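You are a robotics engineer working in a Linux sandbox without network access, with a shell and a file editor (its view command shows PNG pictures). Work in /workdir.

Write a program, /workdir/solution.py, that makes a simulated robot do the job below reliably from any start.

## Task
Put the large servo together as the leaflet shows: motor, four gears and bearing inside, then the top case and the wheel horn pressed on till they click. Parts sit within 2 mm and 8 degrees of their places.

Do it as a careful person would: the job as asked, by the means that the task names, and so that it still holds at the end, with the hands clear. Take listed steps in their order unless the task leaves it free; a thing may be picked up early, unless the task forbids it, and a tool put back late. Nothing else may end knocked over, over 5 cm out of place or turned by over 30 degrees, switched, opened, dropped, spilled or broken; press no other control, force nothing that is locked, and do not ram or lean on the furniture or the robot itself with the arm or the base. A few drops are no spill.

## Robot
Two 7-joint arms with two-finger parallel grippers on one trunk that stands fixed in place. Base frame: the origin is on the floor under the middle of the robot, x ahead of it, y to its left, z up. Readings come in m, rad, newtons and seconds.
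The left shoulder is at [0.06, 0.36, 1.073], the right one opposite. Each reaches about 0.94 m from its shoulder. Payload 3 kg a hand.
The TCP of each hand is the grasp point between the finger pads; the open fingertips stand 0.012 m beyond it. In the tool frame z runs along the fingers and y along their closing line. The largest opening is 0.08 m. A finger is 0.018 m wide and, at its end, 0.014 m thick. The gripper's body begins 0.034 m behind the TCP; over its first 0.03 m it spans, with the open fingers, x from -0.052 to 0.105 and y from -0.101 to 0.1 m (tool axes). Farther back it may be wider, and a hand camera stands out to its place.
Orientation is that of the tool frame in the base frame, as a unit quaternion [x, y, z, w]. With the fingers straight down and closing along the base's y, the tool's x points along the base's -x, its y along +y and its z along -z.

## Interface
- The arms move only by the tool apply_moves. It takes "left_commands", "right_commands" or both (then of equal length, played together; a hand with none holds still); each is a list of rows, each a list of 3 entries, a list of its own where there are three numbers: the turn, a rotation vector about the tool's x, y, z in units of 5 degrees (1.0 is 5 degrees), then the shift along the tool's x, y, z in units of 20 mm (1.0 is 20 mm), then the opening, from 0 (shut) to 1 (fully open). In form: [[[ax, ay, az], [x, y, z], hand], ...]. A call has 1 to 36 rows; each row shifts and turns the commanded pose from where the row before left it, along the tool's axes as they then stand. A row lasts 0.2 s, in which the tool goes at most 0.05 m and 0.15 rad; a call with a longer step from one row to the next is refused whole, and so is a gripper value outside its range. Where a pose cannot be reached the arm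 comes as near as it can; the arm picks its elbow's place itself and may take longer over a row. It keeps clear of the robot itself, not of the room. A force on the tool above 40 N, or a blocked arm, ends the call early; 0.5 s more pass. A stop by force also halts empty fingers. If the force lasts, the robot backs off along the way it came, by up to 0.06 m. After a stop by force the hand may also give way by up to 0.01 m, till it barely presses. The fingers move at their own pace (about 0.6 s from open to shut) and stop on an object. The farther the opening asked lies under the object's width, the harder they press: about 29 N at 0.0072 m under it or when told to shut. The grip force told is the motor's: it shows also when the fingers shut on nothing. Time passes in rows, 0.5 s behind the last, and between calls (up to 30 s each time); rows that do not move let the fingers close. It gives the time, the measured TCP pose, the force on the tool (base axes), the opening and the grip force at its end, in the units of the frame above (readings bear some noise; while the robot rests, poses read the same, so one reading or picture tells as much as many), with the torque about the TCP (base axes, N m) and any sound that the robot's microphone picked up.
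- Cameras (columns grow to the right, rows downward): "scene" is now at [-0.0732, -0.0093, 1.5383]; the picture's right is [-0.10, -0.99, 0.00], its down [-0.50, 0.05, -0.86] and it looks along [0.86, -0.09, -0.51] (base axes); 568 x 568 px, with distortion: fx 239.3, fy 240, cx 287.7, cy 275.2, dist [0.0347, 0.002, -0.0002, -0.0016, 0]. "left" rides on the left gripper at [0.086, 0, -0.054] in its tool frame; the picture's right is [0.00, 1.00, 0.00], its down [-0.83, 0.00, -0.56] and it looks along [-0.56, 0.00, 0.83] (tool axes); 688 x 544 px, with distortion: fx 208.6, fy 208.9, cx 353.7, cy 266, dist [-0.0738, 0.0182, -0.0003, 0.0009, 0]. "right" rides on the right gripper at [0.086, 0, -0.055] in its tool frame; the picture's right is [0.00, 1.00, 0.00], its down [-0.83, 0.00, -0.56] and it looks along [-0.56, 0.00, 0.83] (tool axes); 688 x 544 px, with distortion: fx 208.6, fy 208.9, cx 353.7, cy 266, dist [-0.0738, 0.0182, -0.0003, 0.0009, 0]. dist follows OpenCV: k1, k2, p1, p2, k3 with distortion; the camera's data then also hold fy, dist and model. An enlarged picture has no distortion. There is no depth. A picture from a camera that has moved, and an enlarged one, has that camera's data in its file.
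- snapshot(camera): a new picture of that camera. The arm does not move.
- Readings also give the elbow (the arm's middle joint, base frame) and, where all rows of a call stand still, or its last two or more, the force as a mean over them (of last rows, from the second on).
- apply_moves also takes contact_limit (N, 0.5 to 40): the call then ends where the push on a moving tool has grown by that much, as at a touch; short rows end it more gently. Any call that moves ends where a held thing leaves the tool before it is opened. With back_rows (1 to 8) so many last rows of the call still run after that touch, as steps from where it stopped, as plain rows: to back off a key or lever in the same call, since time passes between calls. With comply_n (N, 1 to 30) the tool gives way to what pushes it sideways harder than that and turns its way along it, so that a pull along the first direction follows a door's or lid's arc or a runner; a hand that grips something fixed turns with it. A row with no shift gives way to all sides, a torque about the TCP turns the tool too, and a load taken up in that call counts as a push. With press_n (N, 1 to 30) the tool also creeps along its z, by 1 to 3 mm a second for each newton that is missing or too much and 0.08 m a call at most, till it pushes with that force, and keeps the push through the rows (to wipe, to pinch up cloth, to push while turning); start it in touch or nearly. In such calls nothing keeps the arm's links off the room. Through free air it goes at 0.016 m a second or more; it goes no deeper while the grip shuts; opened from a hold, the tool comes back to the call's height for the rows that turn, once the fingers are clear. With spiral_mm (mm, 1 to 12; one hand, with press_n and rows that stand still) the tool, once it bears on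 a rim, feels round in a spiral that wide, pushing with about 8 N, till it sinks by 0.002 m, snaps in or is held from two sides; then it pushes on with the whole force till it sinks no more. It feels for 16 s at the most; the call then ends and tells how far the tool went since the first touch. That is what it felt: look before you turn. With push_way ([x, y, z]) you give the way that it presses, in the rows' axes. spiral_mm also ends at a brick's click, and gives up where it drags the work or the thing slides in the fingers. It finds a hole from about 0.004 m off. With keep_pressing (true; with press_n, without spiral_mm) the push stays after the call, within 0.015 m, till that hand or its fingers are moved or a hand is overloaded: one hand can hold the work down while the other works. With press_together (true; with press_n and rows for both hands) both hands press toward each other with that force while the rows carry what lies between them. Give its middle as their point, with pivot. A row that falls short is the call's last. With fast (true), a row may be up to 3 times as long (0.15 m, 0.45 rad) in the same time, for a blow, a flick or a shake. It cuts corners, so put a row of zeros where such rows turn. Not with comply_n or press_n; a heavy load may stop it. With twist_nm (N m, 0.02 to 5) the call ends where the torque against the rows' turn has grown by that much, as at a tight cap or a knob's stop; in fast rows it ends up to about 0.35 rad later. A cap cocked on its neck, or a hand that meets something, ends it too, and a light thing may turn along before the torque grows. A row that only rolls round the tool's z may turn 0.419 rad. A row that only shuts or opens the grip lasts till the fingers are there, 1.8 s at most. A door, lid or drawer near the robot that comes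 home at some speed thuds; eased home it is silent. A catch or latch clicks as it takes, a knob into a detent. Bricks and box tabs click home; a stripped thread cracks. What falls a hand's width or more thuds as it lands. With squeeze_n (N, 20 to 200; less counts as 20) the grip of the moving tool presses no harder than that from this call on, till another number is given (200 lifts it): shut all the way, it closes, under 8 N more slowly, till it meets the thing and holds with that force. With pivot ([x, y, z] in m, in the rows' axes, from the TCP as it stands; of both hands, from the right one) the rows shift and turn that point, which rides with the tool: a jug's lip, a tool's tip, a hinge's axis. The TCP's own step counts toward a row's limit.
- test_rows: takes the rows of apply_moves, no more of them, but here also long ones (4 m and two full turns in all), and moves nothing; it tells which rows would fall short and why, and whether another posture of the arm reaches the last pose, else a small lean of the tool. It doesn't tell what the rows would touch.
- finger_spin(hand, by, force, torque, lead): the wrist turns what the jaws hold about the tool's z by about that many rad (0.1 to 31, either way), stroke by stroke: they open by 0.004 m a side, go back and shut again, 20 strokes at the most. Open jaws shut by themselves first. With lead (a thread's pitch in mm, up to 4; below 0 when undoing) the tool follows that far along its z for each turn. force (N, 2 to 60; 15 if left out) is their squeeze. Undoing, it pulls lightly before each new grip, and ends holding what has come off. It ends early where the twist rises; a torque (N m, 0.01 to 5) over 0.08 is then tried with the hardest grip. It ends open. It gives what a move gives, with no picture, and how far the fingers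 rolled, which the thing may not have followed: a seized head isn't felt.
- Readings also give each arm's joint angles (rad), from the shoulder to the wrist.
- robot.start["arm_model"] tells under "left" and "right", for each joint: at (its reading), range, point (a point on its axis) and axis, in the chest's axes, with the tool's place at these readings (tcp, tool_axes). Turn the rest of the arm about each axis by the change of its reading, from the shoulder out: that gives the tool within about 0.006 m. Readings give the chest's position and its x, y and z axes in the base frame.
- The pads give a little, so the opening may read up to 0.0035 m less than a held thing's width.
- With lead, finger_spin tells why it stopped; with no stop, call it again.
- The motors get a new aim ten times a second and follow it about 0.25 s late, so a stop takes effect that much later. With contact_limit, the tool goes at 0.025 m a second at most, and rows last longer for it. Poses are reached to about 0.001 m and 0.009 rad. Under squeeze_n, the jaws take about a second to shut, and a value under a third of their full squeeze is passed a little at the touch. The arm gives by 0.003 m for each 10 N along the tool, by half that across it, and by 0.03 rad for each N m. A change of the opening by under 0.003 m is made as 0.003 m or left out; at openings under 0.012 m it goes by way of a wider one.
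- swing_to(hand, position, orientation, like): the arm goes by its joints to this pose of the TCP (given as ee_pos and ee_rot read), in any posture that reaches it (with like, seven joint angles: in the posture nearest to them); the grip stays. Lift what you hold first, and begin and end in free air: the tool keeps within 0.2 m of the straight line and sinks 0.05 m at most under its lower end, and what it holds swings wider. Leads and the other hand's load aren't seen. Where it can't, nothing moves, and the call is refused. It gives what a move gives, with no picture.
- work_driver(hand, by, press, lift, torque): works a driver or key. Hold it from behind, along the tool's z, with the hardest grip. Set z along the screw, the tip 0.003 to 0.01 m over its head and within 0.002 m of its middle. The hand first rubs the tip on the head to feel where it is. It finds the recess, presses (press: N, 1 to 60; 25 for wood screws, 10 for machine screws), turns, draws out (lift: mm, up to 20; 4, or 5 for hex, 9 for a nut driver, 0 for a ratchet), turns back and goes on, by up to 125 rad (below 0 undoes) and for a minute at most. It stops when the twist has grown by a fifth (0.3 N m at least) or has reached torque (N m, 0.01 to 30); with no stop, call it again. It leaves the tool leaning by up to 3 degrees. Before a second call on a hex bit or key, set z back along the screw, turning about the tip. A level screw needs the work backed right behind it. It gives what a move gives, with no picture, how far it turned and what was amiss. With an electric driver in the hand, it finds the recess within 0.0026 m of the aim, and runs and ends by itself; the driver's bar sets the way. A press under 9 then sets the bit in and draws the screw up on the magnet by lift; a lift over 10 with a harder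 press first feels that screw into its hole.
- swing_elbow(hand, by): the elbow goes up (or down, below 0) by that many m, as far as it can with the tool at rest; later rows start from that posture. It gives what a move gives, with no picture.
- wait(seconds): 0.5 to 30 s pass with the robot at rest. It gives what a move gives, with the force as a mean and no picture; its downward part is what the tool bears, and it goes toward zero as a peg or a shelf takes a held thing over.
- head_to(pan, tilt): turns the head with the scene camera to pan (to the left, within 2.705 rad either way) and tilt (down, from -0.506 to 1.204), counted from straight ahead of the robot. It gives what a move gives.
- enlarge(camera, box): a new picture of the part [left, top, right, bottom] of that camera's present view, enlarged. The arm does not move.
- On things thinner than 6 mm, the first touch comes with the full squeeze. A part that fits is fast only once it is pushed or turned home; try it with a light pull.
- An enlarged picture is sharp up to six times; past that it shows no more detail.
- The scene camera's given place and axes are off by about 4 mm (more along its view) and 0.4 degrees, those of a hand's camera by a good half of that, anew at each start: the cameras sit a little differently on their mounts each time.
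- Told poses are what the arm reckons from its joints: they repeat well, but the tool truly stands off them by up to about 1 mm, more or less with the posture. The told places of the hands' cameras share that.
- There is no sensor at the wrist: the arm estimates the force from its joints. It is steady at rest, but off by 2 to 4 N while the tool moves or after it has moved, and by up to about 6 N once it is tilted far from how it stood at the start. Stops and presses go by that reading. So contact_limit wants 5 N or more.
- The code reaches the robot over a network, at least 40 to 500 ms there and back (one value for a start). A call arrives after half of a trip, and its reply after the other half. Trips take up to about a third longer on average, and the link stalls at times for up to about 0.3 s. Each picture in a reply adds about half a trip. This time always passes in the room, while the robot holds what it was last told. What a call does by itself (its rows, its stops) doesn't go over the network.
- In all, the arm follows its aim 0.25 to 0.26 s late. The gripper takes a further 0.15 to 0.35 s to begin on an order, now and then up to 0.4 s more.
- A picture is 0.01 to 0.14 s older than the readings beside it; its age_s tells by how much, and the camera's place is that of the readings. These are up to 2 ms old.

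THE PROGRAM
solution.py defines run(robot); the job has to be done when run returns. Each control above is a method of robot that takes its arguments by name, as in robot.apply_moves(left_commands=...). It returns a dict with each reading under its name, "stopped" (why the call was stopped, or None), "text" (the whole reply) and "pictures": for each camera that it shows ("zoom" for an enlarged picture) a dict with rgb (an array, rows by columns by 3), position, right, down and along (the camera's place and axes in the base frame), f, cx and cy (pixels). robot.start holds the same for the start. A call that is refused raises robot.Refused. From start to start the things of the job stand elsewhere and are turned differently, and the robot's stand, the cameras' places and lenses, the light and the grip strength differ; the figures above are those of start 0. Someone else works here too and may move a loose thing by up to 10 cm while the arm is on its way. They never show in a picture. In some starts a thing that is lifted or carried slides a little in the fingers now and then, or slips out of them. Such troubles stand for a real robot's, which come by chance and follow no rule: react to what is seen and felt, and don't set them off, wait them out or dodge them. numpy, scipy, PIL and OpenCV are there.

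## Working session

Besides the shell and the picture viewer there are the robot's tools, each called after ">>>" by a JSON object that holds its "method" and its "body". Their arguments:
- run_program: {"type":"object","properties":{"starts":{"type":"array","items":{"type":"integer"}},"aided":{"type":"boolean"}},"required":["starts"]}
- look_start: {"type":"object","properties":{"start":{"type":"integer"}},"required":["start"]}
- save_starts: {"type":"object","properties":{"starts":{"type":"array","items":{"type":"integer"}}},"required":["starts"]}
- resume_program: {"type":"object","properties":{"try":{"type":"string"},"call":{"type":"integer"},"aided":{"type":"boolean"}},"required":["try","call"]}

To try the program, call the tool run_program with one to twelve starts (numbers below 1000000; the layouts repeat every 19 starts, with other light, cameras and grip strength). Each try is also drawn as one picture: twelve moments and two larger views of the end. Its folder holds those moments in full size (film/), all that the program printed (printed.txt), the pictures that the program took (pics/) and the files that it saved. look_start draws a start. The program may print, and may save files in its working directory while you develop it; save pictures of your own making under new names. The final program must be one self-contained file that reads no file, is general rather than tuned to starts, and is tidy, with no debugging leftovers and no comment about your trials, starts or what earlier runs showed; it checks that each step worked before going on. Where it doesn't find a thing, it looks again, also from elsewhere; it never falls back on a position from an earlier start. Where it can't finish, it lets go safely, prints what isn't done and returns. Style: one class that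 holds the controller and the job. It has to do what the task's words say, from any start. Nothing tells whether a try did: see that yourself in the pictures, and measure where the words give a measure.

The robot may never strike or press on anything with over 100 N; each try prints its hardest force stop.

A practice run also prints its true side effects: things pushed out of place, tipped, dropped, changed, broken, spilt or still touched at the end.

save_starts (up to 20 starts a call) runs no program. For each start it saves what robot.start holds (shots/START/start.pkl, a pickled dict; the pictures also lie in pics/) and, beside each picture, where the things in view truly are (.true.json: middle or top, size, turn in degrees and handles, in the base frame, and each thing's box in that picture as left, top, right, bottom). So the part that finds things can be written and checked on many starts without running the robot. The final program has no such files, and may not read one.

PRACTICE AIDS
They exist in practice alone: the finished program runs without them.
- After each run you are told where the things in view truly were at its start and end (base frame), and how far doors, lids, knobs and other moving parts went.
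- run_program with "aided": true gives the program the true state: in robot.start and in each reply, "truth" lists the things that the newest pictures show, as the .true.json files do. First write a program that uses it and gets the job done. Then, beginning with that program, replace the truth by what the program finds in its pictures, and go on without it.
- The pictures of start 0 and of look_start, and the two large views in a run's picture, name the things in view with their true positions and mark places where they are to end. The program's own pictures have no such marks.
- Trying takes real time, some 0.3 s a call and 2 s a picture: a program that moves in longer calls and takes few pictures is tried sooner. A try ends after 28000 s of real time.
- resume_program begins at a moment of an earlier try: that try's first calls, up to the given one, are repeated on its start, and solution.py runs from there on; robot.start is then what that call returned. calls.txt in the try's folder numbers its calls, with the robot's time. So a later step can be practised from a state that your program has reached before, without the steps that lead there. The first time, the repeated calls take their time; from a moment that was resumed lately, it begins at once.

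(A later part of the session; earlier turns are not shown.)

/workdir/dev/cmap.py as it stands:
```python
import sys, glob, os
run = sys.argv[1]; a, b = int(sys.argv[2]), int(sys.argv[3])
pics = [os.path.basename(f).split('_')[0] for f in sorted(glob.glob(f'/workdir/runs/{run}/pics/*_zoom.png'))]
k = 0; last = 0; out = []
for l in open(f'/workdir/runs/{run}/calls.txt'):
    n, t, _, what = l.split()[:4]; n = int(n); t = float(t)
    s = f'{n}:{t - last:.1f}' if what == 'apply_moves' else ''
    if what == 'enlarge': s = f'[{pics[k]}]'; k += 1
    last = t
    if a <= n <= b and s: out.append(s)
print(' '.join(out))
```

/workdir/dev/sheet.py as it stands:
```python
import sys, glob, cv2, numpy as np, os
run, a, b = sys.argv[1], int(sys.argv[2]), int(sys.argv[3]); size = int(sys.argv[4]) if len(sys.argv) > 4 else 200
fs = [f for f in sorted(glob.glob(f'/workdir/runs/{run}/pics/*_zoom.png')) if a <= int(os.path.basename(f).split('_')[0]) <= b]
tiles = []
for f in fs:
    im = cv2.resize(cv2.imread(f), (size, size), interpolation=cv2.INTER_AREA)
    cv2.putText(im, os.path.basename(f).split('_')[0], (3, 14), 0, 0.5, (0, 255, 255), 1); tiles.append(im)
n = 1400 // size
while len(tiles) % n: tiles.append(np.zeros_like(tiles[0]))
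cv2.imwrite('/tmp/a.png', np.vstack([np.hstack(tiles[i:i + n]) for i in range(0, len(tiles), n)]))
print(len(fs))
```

>>> {"method": "run_program", "body": {"starts": [112,113,114,115,116,117]}}

```text
start 112: the program ran to its end; ended at 435 s after 263 calls; force stops 0; side effects: none; picture: runs/035_start112/film.png
truly, at the start (base frame, m): servo motor middle [0.889, -0.061, 0.767], turned 142.0 degrees; nylon gear middle [0.815, 0.225, 0.766], turned -90.0 degrees; brass gear middle [0.705, 0.14, 0.766], turned -90.0 degrees; alloy gear middle [0.815, 0.135, 0.767], turned -90.0 degrees; output gear middle [0.705, 0.23, 0.774], turned -90.0 degrees; ball bearing middle [0.705, -0.105, 0.764], turned -90.0 degrees; servo top case middle [0.815, -0.256, 0.77], turned -76.0 degrees; wheel horn middle [0.626, -0.257, 0.759], turned -62.0 degrees; gear grease jar middle [0.64, 0.37, 0.769], turned -90.0 degrees; canopy polish bottle middle [0.715, 0.37, 0.789], turned -90.0 degrees; folded teal t-shirt middle [0.688, -0.435, 0.771], turned -89.0 degrees; bearing oil bottle middle [0.79, 0.37, 0.78], turned -90.0 degrees; folded teal t-shirt middle [0.697, -0.442, 0.75], turned -91.0 degrees; lower servo case middle [0.775, 0.01, 0.783], turned -90.0 degrees; servo building board middle [0.755, 0.01, 0.754], turned -90.0 degrees; red towel middle [0.73, 0.537, 0.763], its own corners [[0.682, 0.52, 0.745], [0.672, 0.455, 0.746], [0.792, 0.552, 0.745], [0.777, 0.639, 0.752]], 21% lying open
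truly, at the end (base frame, m): servo motor middle [0.776, 0.031, 0.775], turned -159.0 degrees; nylon gear middle [0.776, 0.014, 0.791], turned -160.0 degrees; brass gear middle [0.776, -0.007, 0.797], turned -127.0 degrees; alloy gear middle [0.776, 0.014, 0.803], turned -159.0 degrees; output gear middle [0.775, -0.007, 0.817], turned -178.0 degrees; ball bearing middle [0.775, -0.006, 0.814], turned -60.0 degrees; servo top case middle [0.776, 0.01, 0.804], turned -90.0 degrees; wheel horn middle [0.775, -0.007, 0.83], turned 45.0 degrees; gear grease jar middle [0.64, 0.37, 0.769], turned -90.0 degrees; folded teal t-shirt middle [0.688, -0.435, 0.771], turned -89.0 degrees; canopy polish bottle middle [0.715, 0.37, 0.789], turned -90.0 degrees; folded teal t-shirt middle [0.697, -0.442, 0.75], turned -91.0 degrees; red towel middle [0.73, 0.537, 0.763], its own corners [[0.682, 0.52, 0.745], [0.672, 0.455, 0.746], [0.792, 0.552, 0.745], [0.777, 0.639, 0.752]], 21% lying open; bearing oil bottle middle [0.79, 0.37, 0.78], turned -90.0 degrees; caddy middle [0.745, 0.535, 0.756], turned -90.0 degrees
The servo is assembled.

start 113: the program ran to its end; ended at 442 s after 273 calls; force stops 0; side effects: none; picture: runs/035_start113/film.png
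truly, at the start (base frame, m): servo motor middle [0.898, 0.129, 0.767], turned -40.0 degrees; nylon gear middle [0.815, 0.275, 0.766], turned -90.0 degrees; brass gear middle [0.705, 0.19, 0.766], turned -90.0 degrees; alloy gear middle [0.815, 0.185, 0.767], turned -90.0 degrees; output gear middle [0.705, 0.28, 0.774], turned -90.0 degrees; ball bearing middle [0.705, -0.055, 0.764], turned -90.0 degrees; servo top case middle [0.807, -0.208, 0.77], turned 71.0 degrees; wheel horn middle [0.681, -0.227, 0.759], turned 149.0 degrees; folded teal t-shirt middle [0.688, -0.385, 0.771], turned -89.0 degrees; gear grease jar middle [0.64, 0.42, 0.769], turned -90.0 degrees; folded teal t-shirt middle [0.697, -0.392, 0.75], turned -91.0 degrees; lower servo case middle [0.775, 0.06, 0.783], turned -90.0 degrees; servo building board middle [0.755, 0.06, 0.754], turned -90.0 degrees; canopy polish bottle middle [0.715, 0.42, 0.789], turned -90.0 degrees
truly, at the end (base frame, m): servo motor middle [0.776, 0.081, 0.775], turned -120.0 degrees; nylon gear middle [0.776, 0.063, 0.791], turned -170.0 degrees; brass gear middle [0.776, 0.042, 0.797], turned -149.0 degrees; alloy gear middle [0.776, 0.063, 0.803], turned -170.0 degrees; output gear middle [0.776, 0.042, 0.817], turned -78.0 degrees; ball bearing middle [0.776, 0.042, 0.814], turned -112.0 degrees; servo top case middle [0.776, 0.06, 0.804], turned -90.0 degrees; wheel horn middle [0.776, 0.042, 0.83], turned -90.0 degrees; gear grease jar middle [0.64, 0.42, 0.769], turned -90.0 degrees; folded teal t-shirt middle [0.688, -0.385, 0.771], turned -89.0 degrees; canopy polish bottle middle [0.715, 0.42, 0.789], turned -90.0 degrees; folded teal t-shirt middle [0.697, -0.392, 0.75], turned -91.0 degrees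; bearing oil bottle middle [0.79, 0.42, 0.78], turned -90.0 degrees; red towel middle [0.73, 0.587, 0.763], its own corners [[0.682, 0.57, 0.745], [0.672, 0.505, 0.746], [0.792, 0.602, 0.745], [0.777, 0.689, 0.752]], 21% lying open; caddy middle [0.745, 0.585, 0.756], turned -90.0 degrees
The servo is assembled.

start 114: the program ran to its end; ended at 477 s after 281 calls; force stops 0; side effects: none; picture: runs/035_start114/film.png
truly, at the start (base frame, m): servo motor middle [0.647, 0.082, 0.767], turned 14.0 degrees; nylon gear middle [0.815, 0.175, 0.766], turned -90.0 degrees; brass gear middle [0.705, 0.09, 0.766], turned -90.0 degrees; alloy gear middle [0.815, 0.085, 0.767], turned -90.0 degrees; output gear middle [0.705, 0.18, 0.774], turned -90.0 degrees; ball bearing middle [0.705, -0.155, 0.764], turned -90.0 degrees; servo top case middle [0.637, -0.309, 0.77], turned -89.0 degrees; wheel horn middle [0.699, -0.273, 0.759], turned 45.0 degrees; gear grease jar middle [0.64, 0.32, 0.769], turned -90.0 degrees; canopy polish bottle middle [0.715, 0.32, 0.789], turned -90.0 degrees; lower servo case middle [0.775, -0.04, 0.783], turned -90.0 degrees; bearing oil bottle middle [0.79, 0.32, 0.78], turned -90.0 degrees; folded teal t-shirt middle [0.688, -0.485, 0.771], turned -89.0 degrees; servo building board middle [0.755, -0.04, 0.754], turned -90.0 degrees; folded teal t-shirt middle [0.697, -0.492, 0.75], turned -91.0 degrees; red towel middle [0.73, 0.487, 0.763], its own corners [[0.682, 0.47, 0.745], [0.672, 0.405, 0.746], [0.792, 0.502, 0.745], [0.777, 0.589, 0.752]], 21% lying open
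truly, at the end (base frame, m): servo motor middle [0.775, -0.019, 0.775], turned 53.0 degrees; nylon gear middle [0.776, -0.037, 0.791], turned -180.0 degrees; brass gear middle [0.775, -0.057, 0.797], turned -34.0 degrees; alloy gear middle [0.776, -0.037, 0.803], turned -140.0 degrees; output gear middle [0.775, -0.058, 0.817], turned -99.0 degrees; ball bearing middle [0.775, -0.057, 0.814], turned -60.0 degrees; servo top case middle [0.775, -0.04, 0.804], turned -90.0 degrees; wheel horn middle [0.775, -0.058, 0.83], turned 90.0 degrees; gear grease jar middle [0.64, 0.32, 0.769], turned -90.0 degrees; folded teal t-shirt middle [0.688, -0.485, 0.771], turned -89.0 degrees; canopy polish bottle middle [0.715, 0.32, 0.789], turned -90.0 degrees; folded teal t-shirt middle [0.697, -0.492, 0.75], turned -91.0 degrees; red towel middle [0.73, 0.487, 0.763], its own corners [[0.682, 0.47, 0.745], [0.672, 0.405, 0.746], [0.792, 0.502, 0.745], [0.777, 0.589, 0.752]], 21% lying open; caddy middle [0.745, 0.485, 0.756], turned -90.0 degrees; bearing oil bottle middle [0.79, 0.32, 0.78], turned -90.0 degrees
The servo is assembled.

start 115: the program ran to its end; ended at 466 s after 286 calls; force stops 0; side effects: none; picture: runs/035_start115/film.png
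truly, at the start (base frame, m): servo motor middle [0.87, 0.022, 0.767], turned 62.0 degrees; nylon gear middle [0.815, 0.225, 0.766], turned -90.0 degrees; brass gear middle [0.705, 0.14, 0.766], turned -90.0 degrees; alloy gear middle [0.815, 0.135, 0.767], turned -90.0 degrees; output gear middle [0.705, 0.23, 0.774], turned -90.0 degrees; ball bearing middle [0.705, -0.105, 0.764], turned -90.0 degrees; servo top case middle [0.619, -0.183, 0.77], turned 80.0 degrees; wheel horn middle [0.708, -0.263, 0.759], turned 92.0 degrees; gear grease jar middle [0.64, 0.37, 0.769], turned -90.0 degrees; canopy polish bottle middle [0.715, 0.37, 0.789], turned -90.0 degrees; folded teal t-shirt middle [0.688, -0.435, 0.771], turned -89.0 degrees; bearing oil bottle middle [0.79, 0.37, 0.78], turned -90.0 degrees; folded teal t-shirt middle [0.697, -0.442, 0.75], turned -91.0 degrees; red towel middle [0.73, 0.537, 0.763], its own corners [[0.682, 0.52, 0.745], [0.672, 0.455, 0.746], [0.792, 0.552, 0.745], [0.777, 0.639, 0.752]], 21% lying open; lower servo case middle [0.775, 0.01, 0.783], turned -90.0 degrees; servo building board middle [0.755, 0.01, 0.754], turned -90.0 degrees
truly, at the end (base frame, m): servo motor middle [0.776, 0.031, 0.775], turned 12.0 degrees; nylon gear middle [0.776, 0.014, 0.791], turned -160.0 degrees; brass gear middle [0.776, -0.007, 0.797], turned -132.0 degrees; alloy gear middle [0.776, 0.014, 0.803], turned -159.0 degrees; output gear middle [0.775, -0.007, 0.817], turned -179.0 degrees; ball bearing middle [0.776, -0.007, 0.814], turned -60.0 degrees; servo top case middle [0.775, 0.01, 0.804], turned -90.0 degrees; wheel horn middle [0.775, -0.007, 0.83], turned -180.0 degrees; gear grease jar middle [0.64, 0.37, 0.769], turned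 -90.0 degrees; folded teal t-shirt middle [0.688, -0.435, 0.771], turned -89.0 degrees; canopy polish bottle middle [0.715, 0.37, 0.789], turned -90.0 degrees; folded teal t-shirt middle [0.697, -0.442, 0.75], turned -91.0 degrees; red towel middle [0.73, 0.537, 0.763], its own corners [[0.682, 0.52, 0.745], [0.672, 0.455, 0.746], [0.792, 0.552, 0.745], [0.777, 0.639, 0.752]], 21% lying open; bearing oil bottle middle [0.79, 0.37, 0.78], turned -90.0 degrees; caddy middle [0.745, 0.535, 0.756], turned -90.0 degrees
The servo is assembled.

start 116: the program ran to its end; ended at 553 s after 271 calls; force stops 0; side effects: none; picture: runs/035_start116/film.png
truly, at the start (base frame, m): servo motor middle [0.659, -0.153, 0.767], turned 147.0 degrees; nylon gear middle [0.815, 0.175, 0.766], turned -90.0 degrees; brass gear middle [0.705, 0.09, 0.766], turned -90.0 degrees; alloy gear middle [0.815, 0.085, 0.767], turned -90.0 degrees; output gear middle [0.705, 0.18, 0.774], turned -90.0 degrees; ball bearing middle [0.705, -0.155, 0.764], turned -90.0 degrees; servo top case middle [0.868, -0.248, 0.77], turned -123.0 degrees; wheel horn middle [0.673, -0.267, 0.759], turned -132.0 degrees; gear grease jar middle [0.64, 0.32, 0.769], turned -90.0 degrees; canopy polish bottle middle [0.715, 0.32, 0.789], turned -90.0 degrees; folded teal t-shirt middle [0.688, -0.485, 0.771], turned -89.0 degrees; folded teal t-shirt middle [0.697, -0.492, 0.75], turned -91.0 degrees; bearing oil bottle middle [0.79, 0.32, 0.78], turned -90.0 degrees; lower servo case middle [0.775, -0.04, 0.783], turned -90.0 degrees; servo building board middle [0.755, -0.04, 0.754], turned -90.0 degrees
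truly, at the end (base frame, m): servo motor middle [0.776, -0.019, 0.775], turned -153.0 degrees; nylon gear middle [0.776, -0.036, 0.791], turned 172.0 degrees; brass gear middle [0.776, -0.057, 0.797], turned -37.0 degrees; alloy gear middle [0.776, -0.036, 0.803], turned -139.0 degrees; output gear middle [0.775, -0.057, 0.817], turned -99.0 degrees; ball bearing middle [0.775, -0.056, 0.814], turned -60.0 degrees; servo top case middle [0.775, -0.04, 0.804], turned -90.0 degrees; wheel horn middle [0.775, -0.057, 0.83], turned -90.0 degrees; gear grease jar middle [0.64, 0.32, 0.769], turned -90.0 degrees; folded teal t-shirt middle [0.688, -0.485, 0.771], turned -89.0 degrees; canopy polish bottle middle [0.715, 0.32, 0.789], turned -90.0 degrees; folded teal t-shirt middle [0.697, -0.492, 0.75], turned -91.0 degrees; red towel middle [0.73, 0.487, 0.763], its own corners [[0.682, 0.47, 0.745], [0.672, 0.405, 0.746], [0.792, 0.502, 0.745], [0.777, 0.589, 0.752]], 21% lying open; caddy middle [0.745, 0.485, 0.756], turned -90.0 degrees; bearing oil bottle middle [0.79, 0.32, 0.78], turned -90.0 degrees
The servo is assembled.

start 117: the program ran to its end; ended at 493 s after 280 calls; force stops 0; side effects: none; picture: runs/035_start117/film.png
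truly, at the start (base frame, m): servo motor middle [0.83, -0.144, 0.767], turned -131.0 degrees; nylon gear middle [0.815, 0.225, 0.766], turned -90.0 degrees; brass gear middle [0.705, 0.14, 0.766], turned -90.0 degrees; alloy gear middle [0.815, 0.135, 0.767], turned -90.0 degrees; output gear middle [0.705, 0.23, 0.774], turned -90.0 degrees; ball bearing middle [0.705, -0.105, 0.764], turned -90.0 degrees; servo top case middle [0.808, -0.254, 0.77], turned -62.0 degrees; wheel horn middle [0.625, -0.23, 0.759], turned -53.0 degrees; gear grease jar middle [0.64, 0.37, 0.769], turned -90.0 degrees; folded teal t-shirt middle [0.688, -0.435, 0.771], turned -89.0 degrees; canopy polish bottle middle [0.715, 0.37, 0.789], turned -90.0 degrees; folded teal t-shirt middle [0.697, -0.442, 0.75], turned -91.0 degrees; bearing oil bottle middle [0.79, 0.37, 0.78], turned -90.0 degrees; lower servo case middle [0.775, 0.01, 0.783], turned -90.0 degrees; servo building board middle [0.755, 0.01, 0.754], turned -90.0 degrees
truly, at the end (base frame, m): servo motor middle [0.775, 0.032, 0.775], turned -81.0 degrees; nylon gear middle [0.776, 0.014, 0.791], turned -160.0 degrees; brass gear middle [0.775, -0.007, 0.797], turned -130.0 degrees; alloy gear middle [0.776, 0.014, 0.803], turned -169.0 degrees; output gear middle [0.776, -0.006, 0.817], turned -179.0 degrees; ball bearing middle [0.775, -0.006, 0.814], turned -60.0 degrees; servo top case middle [0.775, 0.011, 0.804], turned -90.0 degrees; wheel horn middle [0.776, -0.006, 0.83], turned 0.0 degrees; gear grease jar middle [0.64, 0.37, 0.769], turned -90.0 degrees; folded teal t-shirt middle [0.688, -0.435, 0.771], turned -89.0 degrees; canopy polish bottle middle [0.715, 0.37, 0.789], turned -90.0 degrees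; folded teal t-shirt middle [0.697, -0.442, 0.75], turned -91.0 degrees; red towel middle [0.73, 0.537, 0.763], its own corners [[0.682, 0.52, 0.745], [0.672, 0.455, 0.746], [0.792, 0.552, 0.745], [0.777, 0.639, 0.752]], 21% lying open; bearing oil bottle middle [0.79, 0.37, 0.78], turned -90.0 degrees; caddy middle [0.745, 0.535, 0.756], turned -90.0 degrees
The servo is assembled.
```

```bash
cd /workdir/dev; for s in 112 113 114 115 116 117; do echo "== $s"; python cmap.py 035_start$s 36 400; done; python sheet.py 034_start108 240 282 200; cp /tmp/a.png /tmp/s108.png;  python sheet.py 034_start110 240 282 200; cp /tmp/a.png /tmp/s110.png; python sheet.py 034_start111 235 275 200; cp /tmp/a.png /tmp/s111.png; python -c "
import cv2, numpy as np
cv2.imwrite('/tmp/b.png', np.vstack([cv2.imread(f'/tmp/s{k}.png') for k in (108,110,111)]))"
```

```text
== 112
36:13.9 [045] 39:33.3 40:3.0 [050] 43:3.6 [054] 46:13.1 47:3.9 [059] 50:3.9 [063] 53:8.5 [067] 56:2.6 [070] 59:1.6 60:1.6 61:3.4 [076] [078] 66:3.6 [082] [084] 71:2.2 72:1.8 73:1.6 74:1.9 [091] [093] 79:4.8 80:4.2 [098] 83:2.4 [102] 86:1.4 87:1.8 88:4.9 [108] [110] 93:2.3 [113] [115] 98:2.1 99:3.0 100:2.0 101:1.8 [122] [124] 106:3.4 [128] 109:2.5 [131] 112:1.5 113:1.6 114:4.2 [137] [139] 119:2.7 [142] [144] 124:2.3 125:2.4 126:1.4 127:1.8 [151] [153] 132:3.1 [156] 135:2.4 [160] 138:1.4 139:1.4 140:4.3 [165] [167] 145:1.8 [171] [173] 150:1.6 151:2.2 152:1.6 153:1.9 [179] [181] 158:5.7 [185] 161:2.5 [188] 164:1.5 165:1.6 166:5.4 [194] [196] 171:2.3 [199] [201] 176:1.7 177:1.6 178:1.6 179:1.8 [208] [210] 184:5.4 185:4.0 [214] 188:2.3 [218] 191:1.5 192:1.6 193:3.6 [223] [225] 198:2.0 [228] [230] 203:1.8 204:2.4 205:2.0 206:1.8 [237] [239] 211:3.3 [242] 214:2.9 [245] 217:1.9 218:1.6 219:6.2 [251] [253] 224:2.5 [256] [258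] 229:1.5 230:2.6 231:1.0 232:1.0 233:0.8 234:1.5 235:1.9 236:6.9 [269] 239:2.9 [272] 242:1.9 243:1.7 244:6.3 [278] [280] 249:2.2 [283] [285] 254:1.9 255:1.6 256:1.0 257:1.0 258:1.0 259:1.1 260:0.8 261:1.6 262:1.8 263:4.0
== 113
36:14.2 [045] 39:34.2 40:3.5 [050] 43:3.8 [054] 46:8.0 [058] 49:2.5 [061] 52:1.6 53:1.5 54:4.4 [068] [070] 59:3.6 [074] [076] 64:1.6 65:1.8 66:1.4 67:1.7 [083] [085] 72:4.5 [089] 75:2.4 [092] 78:1.5 79:1.6 80:4.9 [098] [100] 85:2.2 [104] [106] 90:1.7 91:3.0 92:1.8 93:1.8 [113] [115] 98:3.9 [119] 101:2.5 [122] 104:1.4 105:1.4 106:4.2 [128] [130] 111:2.5 [133] [135] 116:2.3 117:2.4 118:1.5 119:1.8 [142] [144] 124:3.7 [148] 127:2.5 [151] 130:1.5 131:1.6 132:4.4 [157] [159] 137:1.7 [162] [164] 142:1.5 143:2.2 144:1.8 145:1.8 [171] [173] 150:5.8 [176] 153:2.4 [180] 156:1.4 157:1.6 158:5.4 [185] [187] 163:2.1 [191] [193] 168:1.6 169:1.9 170:1.4 171:1.8 [199] [201] 176:5.0 [205] 179:2.3 [208] 182:1.4 183:1.6 184:3.6 [213] [215] 189:2.0 [219] [221] 194:1.8 195:2.4 196:1.4 197:1.7 [227] [229] 202:4.4 203:3.9 [234] 206:2.8 [237] 209:1.9 210:1.5 211:5.5 212:2.5 213:1.8 214:1.8 215:4.7 [247] 218:3.7 [250] 221:10.9 [254] 224:2.8 [257] 227:1.8 228:1.6 229:5.0 [262] [264] 234:2.5 [268] [270] 239:1.4 240:2.5 241:1.0 242:1.0 243:0.8 244:1.5 245:1.8 246:7.0 [280] 249:2.8 [284] 252:2.0 253:1.6 254:6.4 [289] [291] 259:2.2 [294] [296] 264:1.9 265:1.5 266:1.0 267:1.0 268:1.0 269:1.0 270:0.7 271:1.6 272:1.8 273:4.2
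== 114
36:13.5 [045] 39:32.9 40:3.0 [050] 43:3.7 [054] 46:6.7 [058] 49:3.8 [062] 52:15.6 [066] 55:3.7 [069] 58:6.8 59:3.2 [074] 62:3.7 [078] 65:7.0 [082] 68:2.6 [085] 71:1.5 72:1.6 73:4.1 [091] [093] 78:3.6 [097] [099] 83:2.1 84:1.8 85:1.6 86:1.8 [106] [108] 91:4.5 92:4.4 [113] 95:2.3 [116] 98:1.4 99:1.6 100:4.9 [122] [124] 105:2.5 [127] [129] 110:2.1 111:3.0 112:1.6 113:1.8 [136] [138] 118:4.9 119:5.0 [143] 122:2.5 [146] 125:1.4 126:1.7 127:4.2 [152] [154] 132:2.2 [157] [159] 137:1.8 138:2.4 139:1.6 140:1.9 [166] [168] 145:4.5 146:4.6 [173] 149:2.6 [176] 152:1.5 153:1.8 154:3.4 [182] [184] 159:2.1 [187] [189] 164:1.9 165:2.2 166:1.3 167:1.9 [196] [198] 172:5.2 173:5.4 [202] 176:2.5 [206] 179:1.5 180:1.7 181:5.4 [211] [213] 186:2.3 [216] [219] 191:1.7 192:1.7 193:1.6 194:1.8 [225] [227] 199:3.3 [230] 202:2.4 [234] 205:1.4 206:1.7 207:3.8 [239] [241] 212:2.1 [244] [246] 217:1.8 218:2.4 219:2.0 220:1.8 [253] [255] 225:3.4 [258] 228:2.8 [261] 231:1.9 232:1.7 233:6.8 [267] [269] 238:2.5 [272] [274] 243:1.4 244:2.8 245:1.0 246:1.0 247:1.0 248:1.1 249:0.8 250:1.6 251:1.8 252:5.8 [287] 255:2.9 [290] 258:2.1 259:2.1 260:5.5 [295] [298] 265:2.0 [301] [303] 270:1.8 271:1.9 272:1.0 273:1.0 274:1.1 275:1.0 276:1.0 277:1.0 278:0.8 279:1.4 280:1.8 281:4.0
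== 115
36:13.3 [045] 39:33.7 40:3.7 [050] 43:3.6 [054] 46:8.3 47:3.5 [059] 50:3.6 [063] 53:6.1 54:5.3 [069] 57:2.4 [072] 60:1.4 61:1.6 62:3.1 [078] [080] 67:3.6 [084] [086] 72:1.5 73:1.8 74:1.5 75:1.9 [093] [095] 80:4.5 [099] 83:2.4 [102] 86:1.4 87:1.5 88:4.8 [108] [110] 93:2.2 [113] [115] 98:2.0 99:2.9 100:1.5 101:1.8 [122] [125] 106:3.3 [128] 109:2.5 [131] 112:1.4 113:1.5 114:4.2 [137] [139] 119:2.7 [143] [145] 124:2.1 125:2.6 126:1.5 127:1.8 [151] [154] 132:3.0 [157] 135:2.4 [160] 138:1.4 139:1.6 140:4.2 [166] [168] 145:1.7 [171] [173] 150:1.5 151:2.1 152:1.8 153:1.7 [180] [182] 158:5.7 [185] 161:2.4 [189] 164:1.4 165:1.5 166:5.4 [194] [196] 171:2.2 [200] [202] 176:1.6 177:1.6 178:1.2 179:1.3 180:1.8 [209] [211] 185:5.3 186:4.4 [216] 189:2.3 [219] 192:1.4 193:1.7 194:3.9 [225] [227] 199:2.0 [230] [232] 204:1.8 205:1.6 206:2.1 207:1.8 208:1.7 [240] [242] 213:4.5 214:5.1 [246] 217:2.8 [250] 220:1.9 221:1.5 222:7.0 223:2.4 224:1.5 225:1.8 226:4.5 227:3.9 [261] 230:3.6 [264] 233:11.5 [268] 236:2.9 [271] 239:1.8 240:1.6 241:5.2 [276] [278] 246:2.5 [282] [284] 251:1.4 252:2.5 253:0.9 254:1.0 255:0.9 256:0.8 257:1.7 258:1.8 259:6.4 [295] 262:2.7 [299] 265:1.9 266:1.6 267:5.9 [304] [306] 272:2.2 [309] [311] 277:1.8 278:1.5 279:1.0 280:0.9 281:1.0 282:0.9 283:0.7 284:1.4 285:1.7 286:4.1
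== 116
36:13.4 [047] 39:33.5 40:3.4 [052] 43:4.2 [057] 46:15.1 47:3.3 [062] 50:4.3 [066] 53:8.8 [070] 56:4.2 [073] 59:6.2 [077] 62:3.0 [081] 65:2.0 66:2.1 67:4.6 [087] [089] 72:3.9 [093] [095] 77:2.7 78:2.0 79:2.2 80:2.2 [102] [105] 85:5.0 86:4.8 [110] 89:2.8 [113] 92:1.9 93:1.9 94:5.6 [119] [121] 99:2.9 [124] [126] 104:2.8 105:3.3 106:2.0 107:2.0 [133] [135] 112:5.3 113:5.5 [140] 116:2.9 [143] 119:2.0 120:1.9 121:4.6 [149] [151] 126:2.8 [155] [157] 131:2.2 132:2.7 133:1.7 134:2.1 [163] [166] 139:4.9 140:4.8 [170] 143:3.1 [174] 146:1.9 147:2.0 148:3.7 [179] [181] 153:2.6 [184] [187] 158:2.4 159:2.5 160:2.2 161:2.1 [193] [195] 166:6.3 167:6.0 [200] 170:2.9 [203] 173:2.0 174:1.9 175:5.7 [209] [211] 180:2.6 [214] [216] 185:2.3 186:1.9 187:2.0 188:2.1 [223] [225] 193:3.8 [228] 196:2.8 [231] 199:1.9 200:1.9 201:4.1 [237] [239] 206:2.5 [242] [244] 211:2.3 212:2.7 213:2.4 214:2.2 [250] [253] 219:3.5 [256] 222:3.4 [259] 225:2.4 226:1.9 227:5.4 [265] [267] 232:3.1 [270] [272] 237:1.9 238:2.8 239:1.4 240:1.3 241:1.1 242:1.8 243:2.1 244:6.2 [283] 247:3.4 [286] 250:2.5 251:2.1 252:5.8 [291] [293] 257:2.7 [297] [299] 262:2.2 263:2.0 264:1.4 265:1.3 266:1.4 267:1.3 268:1.1 269:1.9 270:2.2 271:4.1
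== 117
36:14.1 [045] 39:32.5 [049] 42:3.7 [053] 45:8.2 [057] 48:3.8 [061] 51:5.8 [065] 54:2.6 [068] 57:1.6 58:1.7 59:4.8 [075] [077] 64:3.8 [081] [083] 69:2.6 70:1.9 71:1.7 72:1.8 [090] [093] 77:4.7 78:4.5 [098] 81:2.5 [101] 84:1.5 85:1.7 86:5.0 [107] [109] 91:2.3 [112] [114] 96:2.1 97:3.1 98:1.9 99:1.9 [121] [124] 104:3.4 [127] 107:2.6 [130] 110:1.7 111:1.8 112:4.1 [136] [138] 117:2.8 [142] [144] 122:2.4 123:2.4 124:1.7 125:1.8 [151] [153] 130:3.3 [156] 133:2.5 [160] 136:1.5 137:1.7 138:3.5 139:1.8 140:1.8 142:4.8 [170] 145:3.8 [173] 148:31.4 [177] 151:2.6 [180] 154:1.6 155:1.7 156:3.8 [185] [187] 161:2.0 [191] [193] 166:1.7 167:2.4 168:1.6 169:1.9 [199] [201] 174:5.8 [205] 177:2.6 [208] 180:1.6 181:1.7 182:5.5 [213] [215] 187:2.3 [219] [221] 192:1.9 193:1.6 194:1.5 195:1.8 [227] [229] 200:5.3 201:4.1 [234] 204:2.3 [237] 207:1.5 208:1.6 209:3.7 [242] [244] 214:2.0 [248] [250] 219:1.8 220:2.5 221:1.6 222:1.9 [256] [258] 227:3.7 [261] 230:2.9 [265] 233:1.9 234:1.7 235:6.1 [270] [272] 240:2.7 [275] [277] 245:1.4 246:2.6 247:1.1 248:1.0 249:1.1 250:0.8 251:1.7 252:1.8 253:6.4 [289] 256:3.0 [292] 259:2.0 260:1.6 261:6.1 [298] [300] 266:2.1 [303] [305] 271:1.9 272:1.7 273:1.0 274:1.1 275:1.0 276:1.1 277:0.8 278:1.6 279:1.9 280:4.1
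10
10
10
```

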